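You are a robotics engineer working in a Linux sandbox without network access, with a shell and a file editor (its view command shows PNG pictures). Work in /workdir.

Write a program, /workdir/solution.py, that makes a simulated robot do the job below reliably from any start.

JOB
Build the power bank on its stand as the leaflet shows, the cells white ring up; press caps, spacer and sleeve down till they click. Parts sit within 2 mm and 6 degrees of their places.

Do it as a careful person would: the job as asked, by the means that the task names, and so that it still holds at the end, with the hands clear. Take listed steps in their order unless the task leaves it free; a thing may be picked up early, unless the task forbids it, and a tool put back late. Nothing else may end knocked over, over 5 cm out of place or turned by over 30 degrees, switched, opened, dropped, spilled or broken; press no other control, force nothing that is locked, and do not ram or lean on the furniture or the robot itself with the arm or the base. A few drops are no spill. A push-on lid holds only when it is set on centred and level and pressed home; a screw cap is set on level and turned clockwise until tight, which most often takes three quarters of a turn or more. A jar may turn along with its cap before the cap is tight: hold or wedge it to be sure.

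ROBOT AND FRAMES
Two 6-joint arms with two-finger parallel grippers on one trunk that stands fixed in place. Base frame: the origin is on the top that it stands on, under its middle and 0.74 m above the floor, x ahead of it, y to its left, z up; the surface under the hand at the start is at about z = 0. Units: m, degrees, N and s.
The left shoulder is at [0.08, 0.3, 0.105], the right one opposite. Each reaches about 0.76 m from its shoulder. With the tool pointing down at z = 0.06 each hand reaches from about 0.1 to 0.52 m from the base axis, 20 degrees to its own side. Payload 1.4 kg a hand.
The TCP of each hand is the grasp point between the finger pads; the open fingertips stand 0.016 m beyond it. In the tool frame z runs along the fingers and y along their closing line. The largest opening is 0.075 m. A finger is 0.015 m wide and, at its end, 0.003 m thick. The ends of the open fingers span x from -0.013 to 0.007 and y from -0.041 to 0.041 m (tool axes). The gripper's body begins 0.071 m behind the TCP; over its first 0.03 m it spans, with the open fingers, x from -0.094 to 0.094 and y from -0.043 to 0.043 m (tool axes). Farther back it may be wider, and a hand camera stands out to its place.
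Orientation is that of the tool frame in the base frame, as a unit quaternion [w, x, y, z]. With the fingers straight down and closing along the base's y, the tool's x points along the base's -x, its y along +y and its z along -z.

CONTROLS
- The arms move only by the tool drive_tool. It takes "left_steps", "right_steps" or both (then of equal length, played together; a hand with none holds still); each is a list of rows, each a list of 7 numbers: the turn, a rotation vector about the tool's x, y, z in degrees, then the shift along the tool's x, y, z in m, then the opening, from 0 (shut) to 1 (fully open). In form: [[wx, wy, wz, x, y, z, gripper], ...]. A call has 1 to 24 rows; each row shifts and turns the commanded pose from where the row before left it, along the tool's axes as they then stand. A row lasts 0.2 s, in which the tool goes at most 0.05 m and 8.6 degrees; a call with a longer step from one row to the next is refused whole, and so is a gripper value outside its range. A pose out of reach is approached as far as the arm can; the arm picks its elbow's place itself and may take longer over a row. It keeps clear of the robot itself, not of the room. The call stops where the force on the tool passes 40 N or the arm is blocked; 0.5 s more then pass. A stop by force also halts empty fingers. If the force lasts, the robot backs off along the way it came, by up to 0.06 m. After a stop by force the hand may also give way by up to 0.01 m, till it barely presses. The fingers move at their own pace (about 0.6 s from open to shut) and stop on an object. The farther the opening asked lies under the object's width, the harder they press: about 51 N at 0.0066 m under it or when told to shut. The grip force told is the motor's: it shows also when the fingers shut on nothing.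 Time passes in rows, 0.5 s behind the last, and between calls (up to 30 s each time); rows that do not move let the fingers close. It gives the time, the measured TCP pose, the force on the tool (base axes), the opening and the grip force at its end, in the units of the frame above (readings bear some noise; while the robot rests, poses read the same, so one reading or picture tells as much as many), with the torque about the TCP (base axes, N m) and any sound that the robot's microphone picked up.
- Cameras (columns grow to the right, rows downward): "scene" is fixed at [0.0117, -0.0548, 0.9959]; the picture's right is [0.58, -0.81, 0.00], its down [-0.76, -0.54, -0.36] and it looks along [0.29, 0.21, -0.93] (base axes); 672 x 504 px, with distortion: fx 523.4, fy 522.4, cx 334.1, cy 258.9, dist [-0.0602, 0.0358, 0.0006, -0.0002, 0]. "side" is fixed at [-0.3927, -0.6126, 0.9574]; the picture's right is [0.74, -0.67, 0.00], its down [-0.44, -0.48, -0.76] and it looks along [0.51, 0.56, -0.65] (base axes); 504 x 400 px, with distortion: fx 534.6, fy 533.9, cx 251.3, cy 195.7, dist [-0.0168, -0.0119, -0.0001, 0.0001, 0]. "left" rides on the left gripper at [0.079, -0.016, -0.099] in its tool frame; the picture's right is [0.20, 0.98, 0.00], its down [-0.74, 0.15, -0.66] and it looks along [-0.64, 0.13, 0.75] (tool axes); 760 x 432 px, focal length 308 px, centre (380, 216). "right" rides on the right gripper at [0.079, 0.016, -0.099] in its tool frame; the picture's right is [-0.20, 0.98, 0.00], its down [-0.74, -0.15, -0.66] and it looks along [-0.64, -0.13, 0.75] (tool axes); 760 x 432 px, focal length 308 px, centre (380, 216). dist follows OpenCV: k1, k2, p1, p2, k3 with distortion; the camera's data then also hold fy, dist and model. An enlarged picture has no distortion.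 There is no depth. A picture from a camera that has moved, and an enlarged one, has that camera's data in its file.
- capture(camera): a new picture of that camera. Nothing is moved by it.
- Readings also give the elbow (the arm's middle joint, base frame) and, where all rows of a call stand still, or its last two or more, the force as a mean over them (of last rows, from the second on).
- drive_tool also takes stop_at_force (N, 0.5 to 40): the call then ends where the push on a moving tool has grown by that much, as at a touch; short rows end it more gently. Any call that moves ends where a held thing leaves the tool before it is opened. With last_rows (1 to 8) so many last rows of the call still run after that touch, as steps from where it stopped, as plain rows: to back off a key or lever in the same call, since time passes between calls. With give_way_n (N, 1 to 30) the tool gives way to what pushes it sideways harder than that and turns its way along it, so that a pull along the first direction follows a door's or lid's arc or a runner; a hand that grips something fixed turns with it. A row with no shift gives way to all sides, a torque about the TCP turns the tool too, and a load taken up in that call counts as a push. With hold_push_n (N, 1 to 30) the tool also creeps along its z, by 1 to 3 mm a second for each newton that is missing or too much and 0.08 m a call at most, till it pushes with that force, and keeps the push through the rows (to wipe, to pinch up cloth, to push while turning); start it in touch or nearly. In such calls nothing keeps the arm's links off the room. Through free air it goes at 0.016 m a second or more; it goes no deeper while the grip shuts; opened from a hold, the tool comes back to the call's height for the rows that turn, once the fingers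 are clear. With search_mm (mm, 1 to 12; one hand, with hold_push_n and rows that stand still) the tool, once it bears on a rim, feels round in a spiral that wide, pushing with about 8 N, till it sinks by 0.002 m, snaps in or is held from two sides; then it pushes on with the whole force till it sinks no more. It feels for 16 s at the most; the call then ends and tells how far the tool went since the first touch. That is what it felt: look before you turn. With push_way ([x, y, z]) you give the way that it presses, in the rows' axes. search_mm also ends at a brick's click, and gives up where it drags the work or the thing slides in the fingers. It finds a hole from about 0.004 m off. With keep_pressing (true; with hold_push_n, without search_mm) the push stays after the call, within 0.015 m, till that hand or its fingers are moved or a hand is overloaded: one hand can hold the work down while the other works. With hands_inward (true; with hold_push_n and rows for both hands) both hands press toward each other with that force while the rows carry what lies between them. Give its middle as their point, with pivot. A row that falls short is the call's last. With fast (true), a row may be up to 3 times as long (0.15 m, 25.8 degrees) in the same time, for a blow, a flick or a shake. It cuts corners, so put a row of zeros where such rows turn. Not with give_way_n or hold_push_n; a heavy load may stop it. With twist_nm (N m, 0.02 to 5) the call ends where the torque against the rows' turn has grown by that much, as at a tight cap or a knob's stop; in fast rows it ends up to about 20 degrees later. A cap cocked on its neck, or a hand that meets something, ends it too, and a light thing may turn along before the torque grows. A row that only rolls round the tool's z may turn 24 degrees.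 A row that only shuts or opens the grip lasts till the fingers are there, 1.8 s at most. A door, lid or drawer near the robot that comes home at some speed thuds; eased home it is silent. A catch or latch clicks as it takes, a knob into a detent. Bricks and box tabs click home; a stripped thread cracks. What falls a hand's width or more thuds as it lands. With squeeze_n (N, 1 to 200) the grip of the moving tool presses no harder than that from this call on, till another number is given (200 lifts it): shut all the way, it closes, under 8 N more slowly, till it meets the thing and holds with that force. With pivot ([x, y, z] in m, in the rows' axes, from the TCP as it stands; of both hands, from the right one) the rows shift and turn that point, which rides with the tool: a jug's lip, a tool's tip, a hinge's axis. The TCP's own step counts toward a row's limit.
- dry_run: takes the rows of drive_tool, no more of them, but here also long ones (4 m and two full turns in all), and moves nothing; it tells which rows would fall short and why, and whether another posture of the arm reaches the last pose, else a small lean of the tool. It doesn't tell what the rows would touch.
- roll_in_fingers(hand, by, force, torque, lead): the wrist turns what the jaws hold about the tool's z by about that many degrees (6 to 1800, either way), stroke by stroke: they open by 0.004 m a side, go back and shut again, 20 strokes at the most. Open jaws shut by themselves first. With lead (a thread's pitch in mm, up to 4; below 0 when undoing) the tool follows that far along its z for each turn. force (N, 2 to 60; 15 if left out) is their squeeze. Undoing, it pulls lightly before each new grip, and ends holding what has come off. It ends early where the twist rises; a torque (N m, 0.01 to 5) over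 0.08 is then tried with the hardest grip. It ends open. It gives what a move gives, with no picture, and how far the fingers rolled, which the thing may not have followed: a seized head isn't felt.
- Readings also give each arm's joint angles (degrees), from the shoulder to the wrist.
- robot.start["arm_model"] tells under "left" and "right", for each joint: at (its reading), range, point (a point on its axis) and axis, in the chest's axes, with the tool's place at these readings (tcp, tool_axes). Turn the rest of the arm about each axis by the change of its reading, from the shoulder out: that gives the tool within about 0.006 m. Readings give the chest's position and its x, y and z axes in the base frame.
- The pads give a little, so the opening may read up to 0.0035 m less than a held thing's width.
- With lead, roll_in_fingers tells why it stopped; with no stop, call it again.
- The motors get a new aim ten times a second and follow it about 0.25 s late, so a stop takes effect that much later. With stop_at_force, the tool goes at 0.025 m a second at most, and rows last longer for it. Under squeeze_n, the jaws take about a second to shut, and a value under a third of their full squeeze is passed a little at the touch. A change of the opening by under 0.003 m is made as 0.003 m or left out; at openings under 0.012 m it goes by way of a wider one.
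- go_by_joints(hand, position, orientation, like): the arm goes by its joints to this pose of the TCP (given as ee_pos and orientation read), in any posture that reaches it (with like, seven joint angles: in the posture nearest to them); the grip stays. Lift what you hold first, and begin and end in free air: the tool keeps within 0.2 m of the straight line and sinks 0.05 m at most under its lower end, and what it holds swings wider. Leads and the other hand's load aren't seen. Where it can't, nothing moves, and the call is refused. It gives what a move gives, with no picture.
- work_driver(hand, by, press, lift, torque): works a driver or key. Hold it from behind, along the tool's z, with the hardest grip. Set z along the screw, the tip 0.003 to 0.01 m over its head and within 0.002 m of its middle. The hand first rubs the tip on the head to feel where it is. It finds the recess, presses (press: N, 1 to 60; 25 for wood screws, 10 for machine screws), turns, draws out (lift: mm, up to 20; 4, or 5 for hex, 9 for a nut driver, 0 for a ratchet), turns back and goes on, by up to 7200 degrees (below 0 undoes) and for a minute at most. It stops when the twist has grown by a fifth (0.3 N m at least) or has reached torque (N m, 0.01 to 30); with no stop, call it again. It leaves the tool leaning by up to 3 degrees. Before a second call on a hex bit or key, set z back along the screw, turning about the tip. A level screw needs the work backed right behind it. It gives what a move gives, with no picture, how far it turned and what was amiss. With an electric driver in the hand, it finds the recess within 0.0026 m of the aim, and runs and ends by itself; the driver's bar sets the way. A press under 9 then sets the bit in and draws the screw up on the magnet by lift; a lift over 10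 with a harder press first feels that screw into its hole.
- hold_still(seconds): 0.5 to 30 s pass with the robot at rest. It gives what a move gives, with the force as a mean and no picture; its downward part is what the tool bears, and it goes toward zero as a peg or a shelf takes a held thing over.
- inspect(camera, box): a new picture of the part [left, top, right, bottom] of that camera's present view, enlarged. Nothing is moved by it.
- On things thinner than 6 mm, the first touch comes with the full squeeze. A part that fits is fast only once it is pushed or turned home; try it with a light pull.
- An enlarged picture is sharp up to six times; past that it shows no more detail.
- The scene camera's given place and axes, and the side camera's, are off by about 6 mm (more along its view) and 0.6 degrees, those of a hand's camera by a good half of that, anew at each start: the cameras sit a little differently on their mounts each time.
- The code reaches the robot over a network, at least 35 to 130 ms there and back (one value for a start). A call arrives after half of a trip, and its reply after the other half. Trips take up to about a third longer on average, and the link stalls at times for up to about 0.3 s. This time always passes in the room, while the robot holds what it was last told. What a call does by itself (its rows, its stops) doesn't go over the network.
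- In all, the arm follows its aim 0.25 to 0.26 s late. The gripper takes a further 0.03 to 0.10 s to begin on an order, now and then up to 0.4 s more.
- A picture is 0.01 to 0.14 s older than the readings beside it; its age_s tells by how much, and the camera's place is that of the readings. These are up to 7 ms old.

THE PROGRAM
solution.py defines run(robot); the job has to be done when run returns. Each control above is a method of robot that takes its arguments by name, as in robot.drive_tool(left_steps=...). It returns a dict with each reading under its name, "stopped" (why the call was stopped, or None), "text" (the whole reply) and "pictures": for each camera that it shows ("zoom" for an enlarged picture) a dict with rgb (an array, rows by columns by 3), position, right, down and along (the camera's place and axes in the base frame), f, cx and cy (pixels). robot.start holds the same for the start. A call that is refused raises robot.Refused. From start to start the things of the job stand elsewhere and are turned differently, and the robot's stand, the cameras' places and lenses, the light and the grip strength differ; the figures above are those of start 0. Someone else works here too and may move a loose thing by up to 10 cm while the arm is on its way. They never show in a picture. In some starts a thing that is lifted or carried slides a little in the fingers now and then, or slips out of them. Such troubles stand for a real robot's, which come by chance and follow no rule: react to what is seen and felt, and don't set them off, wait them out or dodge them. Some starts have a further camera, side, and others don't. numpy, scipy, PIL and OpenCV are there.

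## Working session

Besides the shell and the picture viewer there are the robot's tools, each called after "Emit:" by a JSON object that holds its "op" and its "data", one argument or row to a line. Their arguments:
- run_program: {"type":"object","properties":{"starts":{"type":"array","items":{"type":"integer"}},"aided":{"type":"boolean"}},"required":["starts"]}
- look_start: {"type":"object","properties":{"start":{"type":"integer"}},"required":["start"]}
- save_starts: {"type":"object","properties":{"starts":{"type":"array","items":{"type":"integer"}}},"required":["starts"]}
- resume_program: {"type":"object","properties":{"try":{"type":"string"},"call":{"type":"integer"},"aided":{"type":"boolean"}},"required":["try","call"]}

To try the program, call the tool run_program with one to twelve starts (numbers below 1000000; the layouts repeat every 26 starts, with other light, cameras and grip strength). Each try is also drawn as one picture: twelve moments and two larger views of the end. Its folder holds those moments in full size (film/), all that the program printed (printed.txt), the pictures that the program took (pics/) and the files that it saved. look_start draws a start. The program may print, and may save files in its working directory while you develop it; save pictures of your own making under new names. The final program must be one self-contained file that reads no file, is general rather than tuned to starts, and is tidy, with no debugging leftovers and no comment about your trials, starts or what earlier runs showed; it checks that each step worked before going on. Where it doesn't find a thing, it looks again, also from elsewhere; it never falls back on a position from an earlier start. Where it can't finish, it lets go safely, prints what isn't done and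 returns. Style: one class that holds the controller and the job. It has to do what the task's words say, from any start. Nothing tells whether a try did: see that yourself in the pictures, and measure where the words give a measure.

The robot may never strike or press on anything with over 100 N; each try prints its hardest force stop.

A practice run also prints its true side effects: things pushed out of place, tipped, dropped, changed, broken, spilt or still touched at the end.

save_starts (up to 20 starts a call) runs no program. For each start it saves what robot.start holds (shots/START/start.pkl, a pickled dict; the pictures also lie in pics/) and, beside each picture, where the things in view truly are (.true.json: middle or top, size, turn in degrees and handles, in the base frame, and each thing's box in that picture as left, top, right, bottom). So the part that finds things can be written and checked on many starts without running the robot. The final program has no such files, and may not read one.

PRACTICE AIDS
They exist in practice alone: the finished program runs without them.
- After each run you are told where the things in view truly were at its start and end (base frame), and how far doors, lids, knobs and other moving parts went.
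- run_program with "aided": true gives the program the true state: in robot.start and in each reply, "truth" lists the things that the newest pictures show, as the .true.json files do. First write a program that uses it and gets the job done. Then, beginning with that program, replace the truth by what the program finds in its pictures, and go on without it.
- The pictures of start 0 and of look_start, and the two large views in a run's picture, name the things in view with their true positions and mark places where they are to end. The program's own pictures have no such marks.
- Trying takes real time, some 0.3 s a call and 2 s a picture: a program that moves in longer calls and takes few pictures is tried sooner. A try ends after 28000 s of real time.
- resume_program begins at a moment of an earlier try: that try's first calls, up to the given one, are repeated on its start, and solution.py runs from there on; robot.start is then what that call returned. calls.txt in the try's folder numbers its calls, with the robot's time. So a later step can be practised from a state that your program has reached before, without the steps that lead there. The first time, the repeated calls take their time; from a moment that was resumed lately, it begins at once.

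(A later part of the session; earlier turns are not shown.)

```bash
cd /workdir; sed -n 1,270p src/g_class.py
```

```text
class Trouble(Exception):
    """A step has not worked."""


class PowerBankBuilder:
    """Keeps one Kalman estimate of the arms' errors, the cameras and the parts, and builds by it."""

    def __init__(self, robot):
        self.robot, self.reading = robot, robot.start
        self.cov, self.nodes = np.zeros((0, 0)), []
        self.hands = [self.new_hand(name) for name in BASES]
        self.scene = self.new_camera('scene', None, spread(7, 7, 12, 0.7, 0.7, 0.7))
        self.things = [self.new_node(kind, None, None, np.eye(6), shape=MODELS[kind], part=PARTS[kind], seat=None,
                                     fallen=False) for kind in SEARCH_ORDER]
        self.stand = self.things[0]
        self.stand.seat = np.eye(4)
        self.heights, self.cards = np.full(COLUMNS.shape[:2], np.inf), np.zeros(COLUMNS.shape[:2], bool)
        self.field, self.clicks, self.failures, self.attempt = None, 0, [], None

    # ------------------------------------------------------------ the estimate

    def new_node(self, kind, parent, pose, cov, **more):
        node = Record(kind=kind, parent=parent, pose=pose, slot=slice(len(self.cov), len(self.cov) + len(cov)), **more)
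        self.cov = block_diag(self.cov, cov)
        self.nodes.append(node)
        return node

    def new_hand(self, name):
        """A hand's errors are a lasting offset and a passing play for each joint."""
        hand = self.new_node('hand', None, None, np.diag(np.r_[OFFSETS, np.full(6, PLAY)] ** 2), name=name,
                             base=BASES[name], error=np.zeros((2, 6)), read=self.joints(name),
                             sag=np.zeros(6), friction=FRICTION, lag_cov=np.tile(np.diag([0.5 * DEG, 0.15 * DEG]) ** 2, (6, 1, 1)), opening=0.075, held=None, anchored=False)
        hand.aim = hand.read
        hand.camera = self.new_camera(name, hand, spread(4, 4, 4, 0.4, 0.4, 0.4))
        return hand

    def new_camera(self, name, parent, cov):
        picture = self.robot.start['pictures'][name]
        gain = table_gain(picture['rgb'])
        return self.new_node('camera', parent, inv(self.pose(parent)) @ camera_pose(picture), cov, name=name,
                             gain=np.ones(3) if gain is None else gain, f=picture['f'],
                             centre=np.array([picture['cx'], picture['cy']]), size=np.array(picture['rgb'].shape[1::-1]))

    def pose(self, node):
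        if node is None:
            return np.eye(4)
        if node.kind == 'hand':
            return forward(node.base, node.read + node.error.sum(0))
        return self.pose(node.parent) @ node.pose

    def rates(self, node):
        """How a node moves, in its own axes, with each error of the estimate."""
        if node is None:
            return np.zeros((6, len(self.cov)))
        rates = self.rates(node.parent)
        if node.kind == 'hand':
            rates[:, node.slot] = np.tile(jacobian(node.base, node.read + node.error.sum(0)), 2)
        else:
            rates = adjoint(inv(node.pose)) @ rates
            rates[:, node.slot] += np.eye(6)
        return rates

    def relative(self, a, b):
        """The pose of b in the axes of a, and its rates."""
        Z = inv(self.pose(a)) @ self.pose(b)
        return Z, self.rates(b) - adjoint(inv(Z)) @ self.rates(a)

    def doubt(self, a, b):
        """How far from its estimate b may well be, as seen from a."""
        H = self.relative(a, b)[1][:3]
        return np.sqrt(np.trace(H @ self.cov @ H.T))

    def update(self, H, information, pull):
        PH = self.cov @ H.T
        gain = PH @ np.linalg.inv(np.eye(len(H)) + information @ H @ PH)
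        self.cov = self.cov - gain @ information @ PH.T
        self.cov = (self.cov + self.cov.T) / 2
        change = gain @ pull
        for node in self.nodes:
            if node.kind == 'hand':
                node.error = node.error + change[node.slot].reshape(2, 6)
            elif node.pose is not None:
                node.pose = nudge(node.pose, change[node.slot])

    def expect(self, a, b, X, *sigma):
        """Takes it as measured that b has the pose X in the axes of a."""
        Z, H = self.relative(a, b)
        information = np.linalg.inv(spread(*sigma))
        self.update(H, information, information @ offset(Z, X))

    def restart(self, node, parent, pose, cov):
        node.parent, node.pose = parent, pose
        self.cov[node.slot], self.cov[:, node.slot] = 0, 0
        self.cov[node.slot, node.slot] = cov

    def redefine(self, node, parent, pose, H):
        T = np.eye(len(self.cov))
        T[node.slot] = H
        node.parent, node.pose, self.cov = parent, pose, T @ self.cov @ T.T

    def attach(self, node, parent):
        self.redefine(node, parent, *self.relative(parent, node))

    def loosen(self, node, cov):
        self.cov[node.slot, node.slot] += cov

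    def found(self, *kinds):
        return [t for t in self.things if t.pose is not None and (not kinds or t.kind in kinds)]

    def built(self, *kinds):
        return [t for t in self.found(*kinds) if t.seat is not None]

    # ------------------------------------------------------------ seeing

    def photograph(self, camera, things=()):
        """All of a camera's view, or the part of it that shows the given things."""
        low, high = np.zeros(2), camera.size
        if things:
            where = np.vstack([pixels(camera, apply(self.relative(camera, t)[0], t.shape.corners)) for t in things])
            where = np.clip(where, 0, camera.size)
            half = camera.size / 2 * np.clip(np.max((np.ptp(where, axis=0) + 40) / camera.size), 0.25 if camera.parent else 0.17, 1)
            middle = np.clip((where.min(0) + where.max(0)) / 2, half, camera.size - half)
            low, high = middle - half, middle + half
        picture = self.robot.inspect(camera=camera.name, box=np.r_[low, high].tolist())['pictures']['zoom']
        gain = table_gain(picture['rgb'])
        camera.gain = camera.gain if gain is None else gain
        return Record(image=picture['rgb'] * camera.gain.astype(np.float32), f=picture['f'], camera=camera,
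                      centre=np.array([picture['cx'], picture['cy']]) - 0.5,
                      fingers=[(inv(camera.pose), jaws(self.width(camera.parent)), 1.0 * MM)] if camera.parent else [])

    def overview(self):
        """A sharp view from the scene camera."""
        whole = self.robot.capture(camera='scene')['pictures']['scene']
        tile = self.scene.size / 3
        boxes = [np.clip(np.r_[tile * at - 3, tile * np.add(at, 1) + 3], 0, np.tile(self.scene.size, 2))
                 for at in itertools.product(range(3), repeat=2)]
        view = mosaic(whole, [self.robot.inspect(camera='scene', box=b.tolist())['pictures']['zoom'] for b in boxes], 3)
        view.camera, view.fingers = self.scene, []
        self.loosen(self.scene, spread(0.5, 0.5, 0.5, 0.03, 0.03, 0.03))
        return view

    def kept(self, view):
        """Ties a hand's view to the place where it was taken, so that it still serves after the hand has moved."""
        node = self.new_node('camera', view.camera, np.eye(4), STILL)
        self.attach(node, None)
        view.camera = node
        return view

    def blockers(self, view, thing, Z):
        """The fingers and the things that may stand before the given one in the view."""
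        def extent(X, shape):
            middle = apply(X, (shape.low + shape.high) / 2)
            return unit(middle), np.arcsin(min(np.linalg.norm(shape.high - shape.low) / 2 / np.linalg.norm(middle), 1))

        way, size = extent(Z, thing.shape)
        blockers, to_camera = list(view.fingers), inv(self.pose(view.camera))
        for other in self.found():
            Y = to_camera @ self.pose(other)
            other_way, other_size = extent(Y, other.shape)
            open_to_view = other is thing or other is self.stand or (other.kind, thing.kind) == ('foot cap', 'plate')
            if not open_to_view and way @ other_way > np.cos(size + other_size):
                blockers.append((Y, other.shape, 0.5 * MM))
        return blockers

    def absorb(self, view, thing, fit):
        Z, H = self.relative(view.camera, thing)
        slop = spread(0.1, 0.1, 0.15, 0.3, 0.3, 100) if thing.kind == 'cell' else spread(0.1, 0.1, 0.15, 0.2, 0.1, 0.1)
        soften = np.linalg.inv((5 if thing.kind in ('stand', 'holder') else 1) * np.eye(6) + fit.information @ slop)
        self.update(H, soften @ fit.information, soften @ (fit.information @ offset(Z, fit.pose) + fit.pull))

    def measure(self, view, thing, moved):
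        """The fit of a thing in the view, where enough of it shows."""
        Z, H = self.relative(view.camera, thing)
        if not np.any(inside(view, pixels(view, apply(Z, thing.shape.corners)))):
            return None
        prior = 1.5 * (H @ self.cov @ H.T + moved) + spread(0.4, 0.4, 0.4, 0.3, 0.3, 0.3)
        fit = fit_pose(view, Z, thing.shape, prior, self.blockers(view, thing, Z))
        self.note('observe', view, thing, Z, fit, fit is not None and fit.match > 0.6)
        if fit and np.trace(prior[:3, :3]) > 0.016 ** 2:
            return fit if fit.match + min(fit.share, 0.75) / 2 > 1.13 else None
        return fit if fit and (fit.share >= 0.15 or fit.count >= 25 and fit.match > 0.8) else None

    def observe(self, view, thing, least=0.6, moves=(STILL,)):
        """Corrects the estimate by how the thing shows in the view, and tells whether it does. It may have
        moved by any of the given spreads, but each wider one has to fit clearly better."""
        best = None
        for moved in moves:
            fit = self.measure(view, thing, moved) if least < 1 else None
            if fit and fit.match >= least:
                best, least = (fit, moved), fit.match
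            least += 0.1
        if best:
            self.loosen(thing, best[1])
            self.absorb(view, thing, best[0])
        return best is not None

    def study_fingers(self, hand):
        """Finds where the camera sits on the hand, from the fingertips in its view."""
        shape = jaws(self.width(hand))
        tips = self.new_node('tips', hand, np.eye(4), STILL, shape=model(shape.bodies[:2]))
        for things in ([], [tips]):
            view = self.photograph(hand.camera, things)
            Z, H = self.relative(hand.camera, hand)
            fit = fit_pose(view, Z, shape, 1.5 * H @ self.cov @ H.T + spread(0.3, 0.3, 0.3, 0.1, 0.1, 0.1))
            if fit and fit.match > 0.85:
                self.absorb(view, hand, fit)

    def read_label(self, view, sleeve):
        """Gives the sleeve the axes in which its label, a little nearer to the top end, fits best."""
        Z = self.relative(view.camera, sleeve)[0]
        fits = [fit_pose(view, Z @ end, sleeve.shape, spread(2, 2, 2, 1, 1, 1), view.fingers) for end in ENDS]
        self.note('label', [fit and round(fit.match, 2) for fit in fits])
        self.relabel(sleeve, ENDS[np.argmax([fit.match if fit else 0 for fit in fits])])

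    def candidates(self, view, thing):
        """Fits of the thing at the places where its colour shows, each with a score."""
        eye, part, shape = self.pose(view.camera), thing.part, thing.shape
        coarse = view.coarse = getattr(view, 'coarse', None) or shrunk(view, view.f / 1050)
        rests = part.rests if thing.fallen or thing.kind == 'sleeve' else [part.waits]
        found = []
        for rest in rests:
            upright = rest[2, 2] > 0.7
            spin = 0.01 if thing.kind == 'cell' and upright else 5
            sigma = (5, 5, 7, 0.7, 0.7, spin) if view.camera is self.scene else (6, 6, 10, 2.5, 2.5, spin)
            places = likely_places(coarse, eye, thing.kind, rest, SEARCH_ORDER.count(thing.kind) + 3)
            for X in (place @ flip @ rest for place in places for flip in FLIPS[:2 - upright]):
                fit = None if self.taken(X, shape) else fit_pose(view, inv(eye) @ X, shape, level_spread(X, *sigma), view.fingers)
                if fit:
                    found.append(Record(view=view, fit=fit, place=X, score=fit.match * min(1, fit.share / 0.7)))
        return found

    def taken(self, X, shape):
        """Whether a known thing or the robot itself is where the shape would be."""
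        middle = apply(X, (shape.low + shape.high) / 2)
        return (any(prism_distance(self.pose(t), t.shape.high, t.shape.high[2], middle) < 0.012 for t in self.found())
                or any(prism_distance(Y, (r, r), height, middle) < 0.003 for Y, r, height in FIXTURES))

    def search(self, views):
        """Looks for the missing things in the views."""
        options, unseen = {}, []
        for thing in (t for t in self.things if t.pose is None):
            if thing.kind not in options:
                options[thing.kind] = sorted((c for view in views for c in self.candidates(view, thing) if c.score > 0.62),
                                             key=lambda c: c.score + 0.1 * (c.view.camera is self.scene))
            while options[thing.kind] and thing.pose is None:
                best = options[thing.kind].pop()
                eye = self.pose(best.view.camera)
                X = eye @ best.fit.pose
                way = X[:3, 3] - eye[:3, 3]
                rest = flat(*(eye[:3, 3] + way * (best.place[2, 3] - eye[2, 3]) / way[2]),
                            yaw_of(X @ inv(best.place))) @ frame(best.place[:3, :3])
                if not self.taken(rest, thing.shape):
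                    self.restart(thing, None, rest, STILL)
                    self.unsure(thing, 40, 2.5 if thing.kind == 'bridge' else 0.4, 0.3, 10)
                    self.absorb(best.view, thing, best.fit)
                    self.note('adopt', best.view, thing, best.fit.pose, best.fit, True)
                    unseen += [(view, thing) for view in views if view is not best.view and not self.observe(view, thing, 0.85)]
        for view, thing in unseen:
            self.observe(view, thing, 0.7)

    def carve(self, view):
        """Notes as free whatever the view looks through on its way to the table or a known thing."""
        eye = self.pose(view.camera)
        coarse = getattr(view, 'coarse', None) or shrunk(view, view.f / 1050)
        ground = cv2.morphologyEx(coloured(coarse, 'table', 'card').astype(np.uint8), cv2.MORPH_OPEN, np.ones((3, 3), np.uint8))
        for thing in self.found():
            corners = apply(inv(eye) @ self.pose(thing), thing.shape.corners)
            if (view.camera is self.scene or thing.shape.high[2] < 0.02) and corners[:, 2].min() > 0.03:
```

```bash
cd /workdir; sed -n 271,520p src/g_class.py; cat src/h_plan.py
```

```text
                hull = cv2.convexHull(np.rint(pixels(coarse, corners)).astype(np.int32))
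                cv2.fillConvexPoly(ground, hull, 1)
                cv2.polylines(ground, [hull], True, 1, int(0.012 * coarse.f / corners[:, 2].mean()) + 1)
        ground = cv2.morphologyEx(ground, cv2.MORPH_CLOSE, np.ones((7, 7), np.uint8))
        self.heights = np.minimum(self.heights, free_heights(coarse, eye, ground > 0))
        if view.camera is self.scene:
            self.cards |= lookup(coarse, coloured(coarse, 'card'), apply(inv(eye), FEET))
        for thing in self.found():
            X, height = self.pose(thing), thing.shape.high[2]
            self.heights[prism_distance(X, thing.shape.high, height, FEET + EZ * apply(X, EZ * height / 2)[2]) < 0.012] = 0
        self.field = None

    def survey(self):
        """Folds the arms and finds the parts and the free room."""
        views = []
        for hand in self.hands:
            bearing = hand.read[0]
            self.anchor(hand)
            self.move(hand, [self.stance(hand, bearing, 0.32, 10), self.stance(hand, bearing)])
            self.study_fingers(hand)
        for inward in (0, 45):
            for hand in self.hands:
                self.move(hand, [self.stance(hand, -np.sign(hand.base[1]) * inward * DEG)])
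            views += [self.kept(self.photograph(hand.camera)) for hand in self.hands] + [self.overview()]
        self.search(views)
        for view in views:
            if self.doubt(view.camera, self.stand) < 0.008:
                self.carve(view)

    # ------------------------------------------------------------ moving

    def joints(self, name):
        angles = np.array(self.reading[name + '_joint angles'])[[0, 1, 3, 4, 5, 6]]
        return (angles - [0, 0, 90, 0, 90, 0]) * SIGNS[name] * DEG

    def width(self, hand):
        return self.reading[hand.name + '_width']

    def take_reading(self, reading):
        """A joint that has turned has a new play, and its offset has changed a little."""
        self.reading = reading
        self.clicks += reading['text'].count('snap')
        for hand in self.hands:
            read = self.joints(hand.name)
            travel, hand.read = np.abs(read - hand.read), read
            stays = np.exp(-travel / (0.6 * DEG))
            keep = np.ones(len(self.cov))
            keep[hand.slot] = np.r_[np.ones(6), stays]
            self.cov *= np.outer(keep, keep)
            hand.error[1] *= stays
            drift = DRIFT ** 2 * (travel + 0.5 * travel[1:4].sum())
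            self.loosen(hand, np.diag(np.r_[drift, PLAY ** 2 * (1 - stays ** 2)]))

    def anchor(self, hand):
        """Makes the present pose the commanded one, from which all rows are counted."""
        aim = hand.read
        X = forward(hand.base, aim)
        self.take_reading(self.robot.go_by_joints(hand=hand.name, position=X[:3, 3].tolist(),
                                                  orientation=np.roll(Rotation.from_matrix(X[:3, :3]).as_quat(), 1).tolist(),
                                                  like=list(self.reading[hand.name + '_joint angles'])))
        hand.aim, hand.anchored = aim, True

    def send(self, hand, aims, **options):
        """Leads the arm's command through the given joint angles, a row for each."""
        rows, aim = [], hand.aim
        for goal in aims:
            for count in itertools.count(1):
                X = forward(hand.base, np.linspace(aim, goal, count + 1))
                steps = np.array([offset(A, B) for A, B in zip(X, X[1:])])
                if np.all(np.linalg.norm(steps.reshape(-1, 2, 3), axis=2) <= [STEP * 1.08, STEP_TURN * 1.05]):
                    break
            rows += [[*(d[3:] / DEG).tolist(), *d[:3].tolist(), hand.opening / 0.075] for d in steps]
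            aim = goal
        for first in range(0, len(rows), 24):
            self.take_reading(self.robot.drive_tool(**{hand.name + '_steps': rows[first:first + 24]}, **options))
            if self.reading['stopped'] or 'out of reach' in self.reading['text']:
                hand.aim, hand.anchored = hand.read, False
                if 'left the tool' in self.reading['text'] and hand.held:
                    self.lose(hand)
                raise Trouble(f'the {hand.name} arm was stopped: {self.reading["stopped"] or "out of reach"}')
        hand.aim = aim

    def follow(self, hand, goals, scatter=2.0, **options):
        """Leads each joint through the goals, ahead of them by the angle that its friction takes. What is
        missed at the end corrects the tracked command and the friction, unless scatter is None (in touch)."""
        goals = np.array(goals)
        still = np.abs(goals - hand.read).max(0) < 0.06 * DEG
        aims, at, side, run, total = [], hand.read, np.zeros(6), np.zeros(6), 0
        for goal in goals:
            way = np.where(still | (np.abs(goal - at) < 1e-6), side, np.sign(goal - at))
            run, total = np.abs(goal - at) + run * (way == side), total + np.abs(goal - at).max()
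            at, side = goal, way
            aims.append(np.clip(goal + hand.sag + hand.friction * side, *LIMITS))
        self.send(hand, aims, **options)
        hand.lag_cov += np.diag([0.2 * DEG, 0.12 * DEG]) ** 2 * total
        if scatter:
            rates = np.c_[np.ones(6), side] * (run > 0.8 * DEG)[:, None]
            PH = np.einsum('jab,jb->ja', hand.lag_cov, rates)
            gain = PH / (np.sum(PH * rates, 1) + (scatter * SCATTER) ** 2)[:, None]
            change = gain * np.clip(goals[-1] - hand.read, -2 * DEG, 2 * DEG)[:, None]
            hand.lag_cov -= gain[:, :, None] * PH[:, None]
            hand.sag = hand.sag + change[:, 0]
            hand.friction = np.clip(hand.friction + change[:, 1], 0.3 * FRICTION, 2 * FRICTION)

    def move(self, hand, stops, pace=1.0, **options):
        """Turns the joints to each stop in turn, easing in and out."""
        goals = [hand.read]
        for stop in stops:
            X = forward(hand.base, np.linspace(goals[-1], stop, 5))
            length = np.linalg.norm(np.reshape([offset(A, B) for A, B in zip(X, X[1:])], (-1, 2, 3)), axis=2).sum(0)
            count = int(np.max(length / [STEP, STEP_TURN]) * 1.6 / pace) + 2
            goals += list(goals[-1] + np.outer(eased(count), stop - goals[-1]))
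        self.follow(hand, goals[1:], **options)

    def glide(self, hand, X, speed=0.03, **options):
        """Takes the tool along a straight line to the pose X."""
        start = self.pose(hand)
        d = offset(start, X)
        count = int(max(np.linalg.norm(d[:3]), 0.15 * np.linalg.norm(d[3:])) / speed / 0.2) + 3
        self.follow(hand, [self.posture(hand, nudge(start, t * d)) for t in eased(count)], **options)

    def approach(self, hand, goal):
        """Brings the joints that are off the goal to it, slowly and always from the same side."""
        back = BACK * (np.abs(goal - hand.read) > 1e-9)
        start = np.maximum(goal - back, LIMITS[0])
        self.follow(hand, [*(hand.read + np.outer(eased(3 + int(np.abs(start - hand.read).max() / (3 * DEG))), start - hand.read)),
                           *(goal + np.outer(np.linspace(1, 0, 10) ** 2, start - goal))], 1.0)

    def lower(self, hand, X, within):
        """Takes the tool straight down to the pose X, and mends its height with the shoulder."""
        self.glide(hand, X, 0.02)
        for _ in range(7):
            miss = offset(X, self.pose(hand))
            self.note('lowered', miss)
            high = self.pose(hand)[2, 3] - X[2, 3]
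            if abs(miss[0]) > 3.5 * MM or abs(miss[1]) > 2.5 * MM:
                self.glide(hand, shift(z=0.008) @ X)
                self.glide(hand, X, 0.01)
            elif abs(high) > within:
                self.approach(hand, hand.read + np.eye(6)[1] * high / self.reach(hand))
            else:
                return

    def reach(self, hand):
        """The shoulder's lever."""
        return np.linalg.norm(self.pose(hand)[:2, 3] - hand.base[:2]) - SHOULDER[0]

    def grip(self, hand, opening, **options):
        hand.opening = float(np.clip(opening, 0, 0.075))
        self.send(hand, [hand.aim], **options)

    def posture(self, hand, X):
        """The joint readings that bring the tool to the pose X, or as near to it as they can."""
        inward = unit((hand.base - X[:3, 3]) * [1, 1, 0] - EZ * max(X[2, 3] - 0.2, 0))
        for k in range(40):
            q = inverse(hand.base, frame(p=inward * 0.01 * k) @ X)
            if np.all(np.isfinite(q)):
                return np.clip(q - hand.error.sum(0), LIMITS[0] + DEG, LIMITS[1] - DEG)
        raise Trouble('a pose is out of reach')

    def stance(self, hand, bearing, radius=0.2, lean=3):
        """The folded arm, its hand over everything on the table."""
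        return inverse(hand.base, flat(*hand.base, bearing) @ shift(radius, 0, 0.165) @ turn(EY, -lean * DEG) @ DOWN)

    def room(self):
        if self.field is None:
            self.field = distance_field(self.heights)
        return self.field

    def clearance(self, hand, q, near=(), width=None):
        """The room that the arm has to spare in each posture. The fingers may touch the near things. With
        a width, it is that of the empty hand, so wide open, when the other arm is out of the way."""
        carried = hand_balls(width or max(hand.opening, self.width(hand)))
        if hand.held and not width:
            carried = np.vstack([carried, load_balls(hand.held.pose, hand.held.shape)])
        centres, radii, spare = arm_balls(hand.base, np.nan_to_num(q) + hand.error.sum(0), carried)
        gaps = np.minimum(room_distance(self.room(), centres) + 0.005, centres[..., 2] + 0.01 * (radii < 0.004))
        for X, radius, height in FIXTURES:
            own = (np.arange(len(radii)) >= len(carried)) & np.allclose(X[:3, 3], hand.base)
            gaps = np.minimum(gaps, prism_distance(X, (radius, radius), height, centres) - np.minimum(radii, 0.015) + own)
        for thing in self.found():
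            if all(thing is not h.held for h in self.hands):
                exempt = (radii < 0.015) * any(thing is t for t in near)
                gaps = np.minimum(gaps, prism_distance(self.pose(thing), thing.shape.high, thing.shape.high[2], centres) + exempt)
        if not width:
            mate = self.mate(hand)
            for centre, radius, _ in zip(*arm_balls(mate.base, mate.read + mate.error.sum(0), ROUGH_HAND)):
                gaps = np.minimum(gaps, np.linalg.norm(centres - centre, axis=-1) - radius - 0.02)
        return (gaps - radii - spare).min(-1)

    def mate(self, hand):
        return self.hands[hand is self.hands[0]]

    def route(self, hand, goal):
        """Stops on a clear way to the goal: lifted and drawn in as far as the things on the way demand."""
        def lifted(q):
            X = forward(hand.base, q + hand.error.sum(0))
            inward = unit((hand.base - X[:3, 3]) * [1, 1, 0])
            room = max(np.linalg.norm(X[:2, 3] - hand.base[:2]) - 0.2, -0.1)
            return [q] + [self.posture(hand, frame(p=EZ * up + inward * min(back, room)) @ X)
                          for up in (0.03, 0.06, 0.1, 0.15, 0.2) for back in (0, 0.06, 0.14, 0.3) if back < 2 * up]

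        ends = np.array([hand.read, goal])
        tips, slim = forward(hand.base, ends)[:, :3, 3], np.minimum(self.clearance(hand, ends), 0.02)

        def spare(a, b):
            q = np.linspace(a, b, int(np.abs(b - a).max() / (4 * DEG)) + 3)
            away = np.linalg.norm(forward(hand.base, q)[:, None, :3, 3] - tips, axis=2)
            wanted = np.minimum(slim - 0.003 + 0.12 * away, 0.022).min(1)
            return min((self.clearance(hand, q) - wanted).min(), 0)

        def length(a, b):
            return np.abs((b - a) * [2, 3, 2, 1, 1, 0.7]).max() + 0.1 * (a is not b)

        starts, finishes = ([(q, spare(end, q) if k else 0) for k, q in enumerate(lifted(end))] for end in ends)
        ways = sorted(itertools.product(starts, finishes), key=lambda w: (
            length(starts[0][0], w[0][0]) + length(w[0][0], w[1][0]) + length(w[1][0], finishes[0][0])))
        best, stops = -np.inf, None
        for (a, room_a), (b, room_b) in ways:
            if min(room_a, room_b) > best and (room := min(room_a, room_b, spare(a, b))) > best:
                best, stops = room, [a, b, goal]
            if best == 0:
                break
        self.note('route', hand, best, stops)
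        return [q for q, before in zip(stops, [hand.read] + stops) if np.abs(q - before).max() > 1e-9], best

    def travel(self, hand, goal):
        if not hand.anchored and self.clearance(hand, hand.read) > 0.008:
            self.anchor(hand)
        stops, room = self.route(hand, goal)
        if room < -0.015:
            raise Trouble(f'the {hand.name} arm has no clear way')
        if stops:
            self.move(hand, stops, 0.3 if room < -0.004 else 0.8 if hand.held else 1.0)

    def park(self, hand, outward=60):
        """Folds the arm and swings it outward by so many degrees, or as near to that as there is room."""
        stances = np.array([self.stance(hand, np.sign(hand.base[1]) * a * DEG) for a in np.linspace(outward, 0, 5)])
        best = stances[np.minimum(self.clearance(hand, stances, width=0.075), 0.03).argmax()]
        if np.abs(best - hand.read).max() > 3 * DEG:
            self.travel(hand, best)

    # ------------------------------------------------------------ choosing grips

    def strain(self, X, rise):
        """For each hand, how awkward it is to take the tool to the poses X, straight down from so much higher."""
        lowest = (X[..., 2, :3] @ HAND_CORNERS.T).min(-1) + X[..., 2, 3]
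        shared = (np.arccos(np.clip(-X[..., 2, 2], -1, 1)) / (22 * DEG)) ** 2 + excess(0.012 - lowest, 0.002)
        costs = []
        for hand in self.hands:
            q = np.array([inverse(hand.base, shift(z=z) @ X) for z in (0, rise)]) - hand.error.sum(0)
            room, elbow = slack(q).min(0), np.nan_to_num(q[..., 2]).min(0)
            radius = np.linalg.norm(X[..., :2, 3] - hand.base[:2], axis=-1)
            costs.append(shared + 50 * (room < 2.5 * DEG) + excess(9 * DEG - room, 4 * DEG) + excess(-35 * DEG - elbow, 10 * DEG)
                         + excess(0.17 - radius, 0.025) + excess(radius - 0.33, 0.12))
            for Y in (Y for name, Y in self.failures if name == hand.name):
                costs[-1] += 4 * np.exp(-np.sum(((X - Y) / [0.3, 0.3, 0.3, 0.03]) ** 2, (-1, -2)))
        return np.array(costs)

    def crowding(self, X, rise, costs, near, width):
        """The costs of the tool poses X, raised for the lack of room round the hand."""
        for hand, cost in zip(self.hands, costs):
            usable = cost < min(100, costs.min() + 40)
            if usable.any():
                q = np.stack([inverse(hand.base, shift(z=z) @ X[usable]) for z in (0, rise)]) - hand.error.sum(0)
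                room = self.clearance(hand, q, near, width).min(0)
                cost[usable] += excess(0.004 - room, 0.004)
            cost[~usable] += 100
        return costs

    def seat_costs(self, thing):
        """The free seats, both ways round, and their costs by hand and grip. A row fills toward the camera."""
        part = thing.part
        filled = np.array([t.seat[0, 3] for t in self.built(part.kind)])
        free = np.array([seat for seat in part.seats if seat[0, 3] not in filled])
        seats = (free[:, None] @ FLIPS).reshape(-1, 4, 4)
        X = self.pose(self.stand) @ seats[:, None] @ part.grips
        costs = self.crowding(X, part.lead, self.strain(X, part.lead + 0.012), self.built() + [thing], part.width)
        for k, seat in enumerate(seats):
            ahead = -seat[0, 0] * (filled - seat[0, 3]) > 0
            behind = -seat[0, 0] * (free[:, 0, 3] - seat[0, 3]) < 0
            costs[:, k] += (3 * ahead.any() + behind.sum()) * (part.kind == 'cell')
        return seats, costs

    def free_spots(self, thing, rests):
        """Poses for the thing on the bare table, the place that each belongs to, and a cost for tightness and detour."""
        points = FEET[::5, ::5].reshape(-1, 3)
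        points = points[(points[:, 0] > 0.1) & (points[:, 0] < 0.44) & (np.abs(points[:, 1] - 0.12) < 0.45)]
        places = np.array([shift(*point) @ rest for point in points for rest in rests])
        outline = load_balls(np.eye(4), thing.shape)[:, :3] @ np.swapaxes(places[:, :3, :3], 1, 2) + places[:, None, :3, 3]
        outline[..., 2] = 0.005
        room = room_distance(self.room(), outline)
        for X, radius, _ in FIXTURES:
            room = np.minimum(room, prism_distance(X, (radius, radius), 1, outline) - 0.04)
        for other in self.found():
            if other is not thing:
                margin = 0.01 * (other.shape.high[2] > 0.05 or other is self.stand)
                room = np.minimum(room, prism_distance(self.pose(other), other.shape.high, other.shape.high[2], outline) - margin)
        bare = distance_transform_edt(~binary_opening(self.cards, np.ones((3, 3)))) * GRID
        room = np.minimum(room, room_distance(bare[..., None], outline)).min(1)
        poses = [(k, places[k] @ T) for k in np.flatnonzero(room > 0.012) for T in symmetries(thing.kind, places[k])]
        if not poses:
            raise Trouble(f'there is no room to set the {thing.kind} down')
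        owners = np.array([k for k, _ in poses], int)
        detour = sum(np.linalg.norm(places[:, :2, 3] - self.pose(end)[:2, 3], axis=1) for end in (thing, self.stand))
        return np.array([X for _, X in poses]), owners, excess(0.04 - room[owners], 0.012) + 4 * detour[owners]

    def plan(self, thing):
        """The next leg of a thing's way: hand, turn of its axes, grip, and the seat or the spot where it ends.
        Where there is no other way, a dust cap is taken askew; it then tilts into line with the fingers."""
        part, turns = thing.part, symmetries(thing.kind, self.pose(thing))
        skews = SKEWS if thing.kind == 'dust cap' else SKEWS[:1]
        X = self.pose(thing) @ turns[:, None, None] @ part.grips @ skews[:, None]
        crosswise = np.abs(part.grips[:, 0, 1])
        unusual = crosswise + (skews[:, 1, 2, None] != 0) * (15 + 200 * crosswise)
        near = [thing] + self.built() * (thing.parent is self.stand)
        picks = self.crowding(X, 0.025, self.strain(X, 0.025) + unusual, near, part.width + 0.012).reshape(2, -1, len(part.grips))
        seats, sets = self.seat_costs(thing)
        direct = onward = sets.min(1)
        if (picks.min(1) + direct).min() > 8 and part.grips[:, 2, 3].max() > TIP + 2 * MM:
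            spots, relays = self.relays(thing, part.grips, picks.min(1), direct)
            onward = np.minimum(direct, relays.min(1))
        total = picks.min(1) + onward
        h, k = np.unravel_index(total.argmin(), total.shape)
        t, s = divmod(picks[h, :, k].argmin(), len(skews))
        return Record(thing=thing, hand=self.hands[h], turn=turns[t], grip=part.grips[k], skew=skews[s], cost=total.min(),
                      seat=seats[sets[h, :, k].argmin()], spot=spots[relays[h, :, k].argmin()] if onward[h, k] < direct[h, k] else None)

    def relays(self, thing, grips, picks, direct):
        """Spots at which the thing may change hands or grips, up to twice, and the cost from there on by hand
        and grip. The room round the hand is only worked out for the places that would be chosen."""
        rests = [turn(EZ, a * DEG) for a in range(0, 1 if thing.kind == 'cell' else 180, 30)]
        if self.pose(thing)[2, 2] < 0.2 and thing.kind != 'sleeve':
            rests += [turn(EZ, a * DEG) @ thing.part.rests[1] for a in range(0, 360, 30)]
        spots, owners, tight = self.free_spots(thing, rests)
        X = spots[:, None] @ grips
        costs, checked = self.strain(X, 0.025), set()
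        for _ in range(25):
            onward = direct
            for _ in range(2):
                resting = np.full(owners.max() + 1, np.inf)
                np.minimum.at(resting, owners, (costs + onward[:, None]).min((0, 2)))
                relays = costs + (resting[owners] + tight + 6)[:, None]
                onward = np.minimum(direct, relays.min(1))
            place = owners[(relays + picks[:, None]).min((0, 2)).argmin()]
            if place in checked:
                break
            checked.add(place)
            here = owners == place
            costs[:, here] = self.crowding(X[here], 0.025, costs[:, here], [thing], thing.part.width + 0.014)
        return spots, relays

    def resting_spot(self, hand):
        """Where to stand the held thing so that it can be fetched again."""
        thing, h = hand.held, hand is self.hands[1]
        grips = np.vstack([thing.part.grips, [inv(thing.pose)]])
        picks, direct = np.full((2, 2, len(grips)), np.inf)
        picks[int(h), -1], direct[:, :-1] = 0, self.seat_costs(thing)[1].min(1)
        spots, relays = self.relays(thing, grips, picks, direct)
        return spots[relays[int(h), :, -1].argmin()]

    def hook_costs(self, sleeve, X):
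        """By hand, dip and pinch, the cost of hooking the top end of the sleeve as it lies at pose X."""
        costs = np.maximum(self.strain(X @ BEFORE, 0.03), self.strain(X @ TIPPED, 0.02)) + HOOK_COSTS
        for poses in (X @ BEFORE, X @ HOOKED):
            costs = self.crowding(poses, 0.02, costs, [sleeve], 0.034)
        return costs

    def turning_spot(self, hand, pinch):
        """Where and with which dip to lay down the sleeve, pinched at its foot, so that its top can be hooked."""
        sleeve, h = hand.held, int(hand is self.hands[1])
        spots, _, tight = self.free_spots(sleeve, [turn(EZ, a * DEG) @ sleeve.part.rests[1] for a in range(0, 360, 30)])
        here = self.strain(spots[:, None] @ ENDS[1] @ HOOKED[:, pinch], 0.06)[h] + HOOK_COSTS[:, pinch]
        there = self.strain(spots[:, None] @ HOOKED[1], 0.06) + HOOK_COSTS[1]
        options = []
        for k in np.argsort(here.min(1) + there.min((0, 2)) + tight)[:16]:
            costs = self.hook_costs(sleeve, spots[k] @ ENDS[1])[h, :, pinch]
            options.append((costs.min() + self.hook_costs(sleeve, spots[k]).min() + tight[k], k, costs.argmin()))
        cost, k, dip = min(options)
        self.note('turning', spots[k][:3, 3], cost / 1000)
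        return spots[k], dip
```

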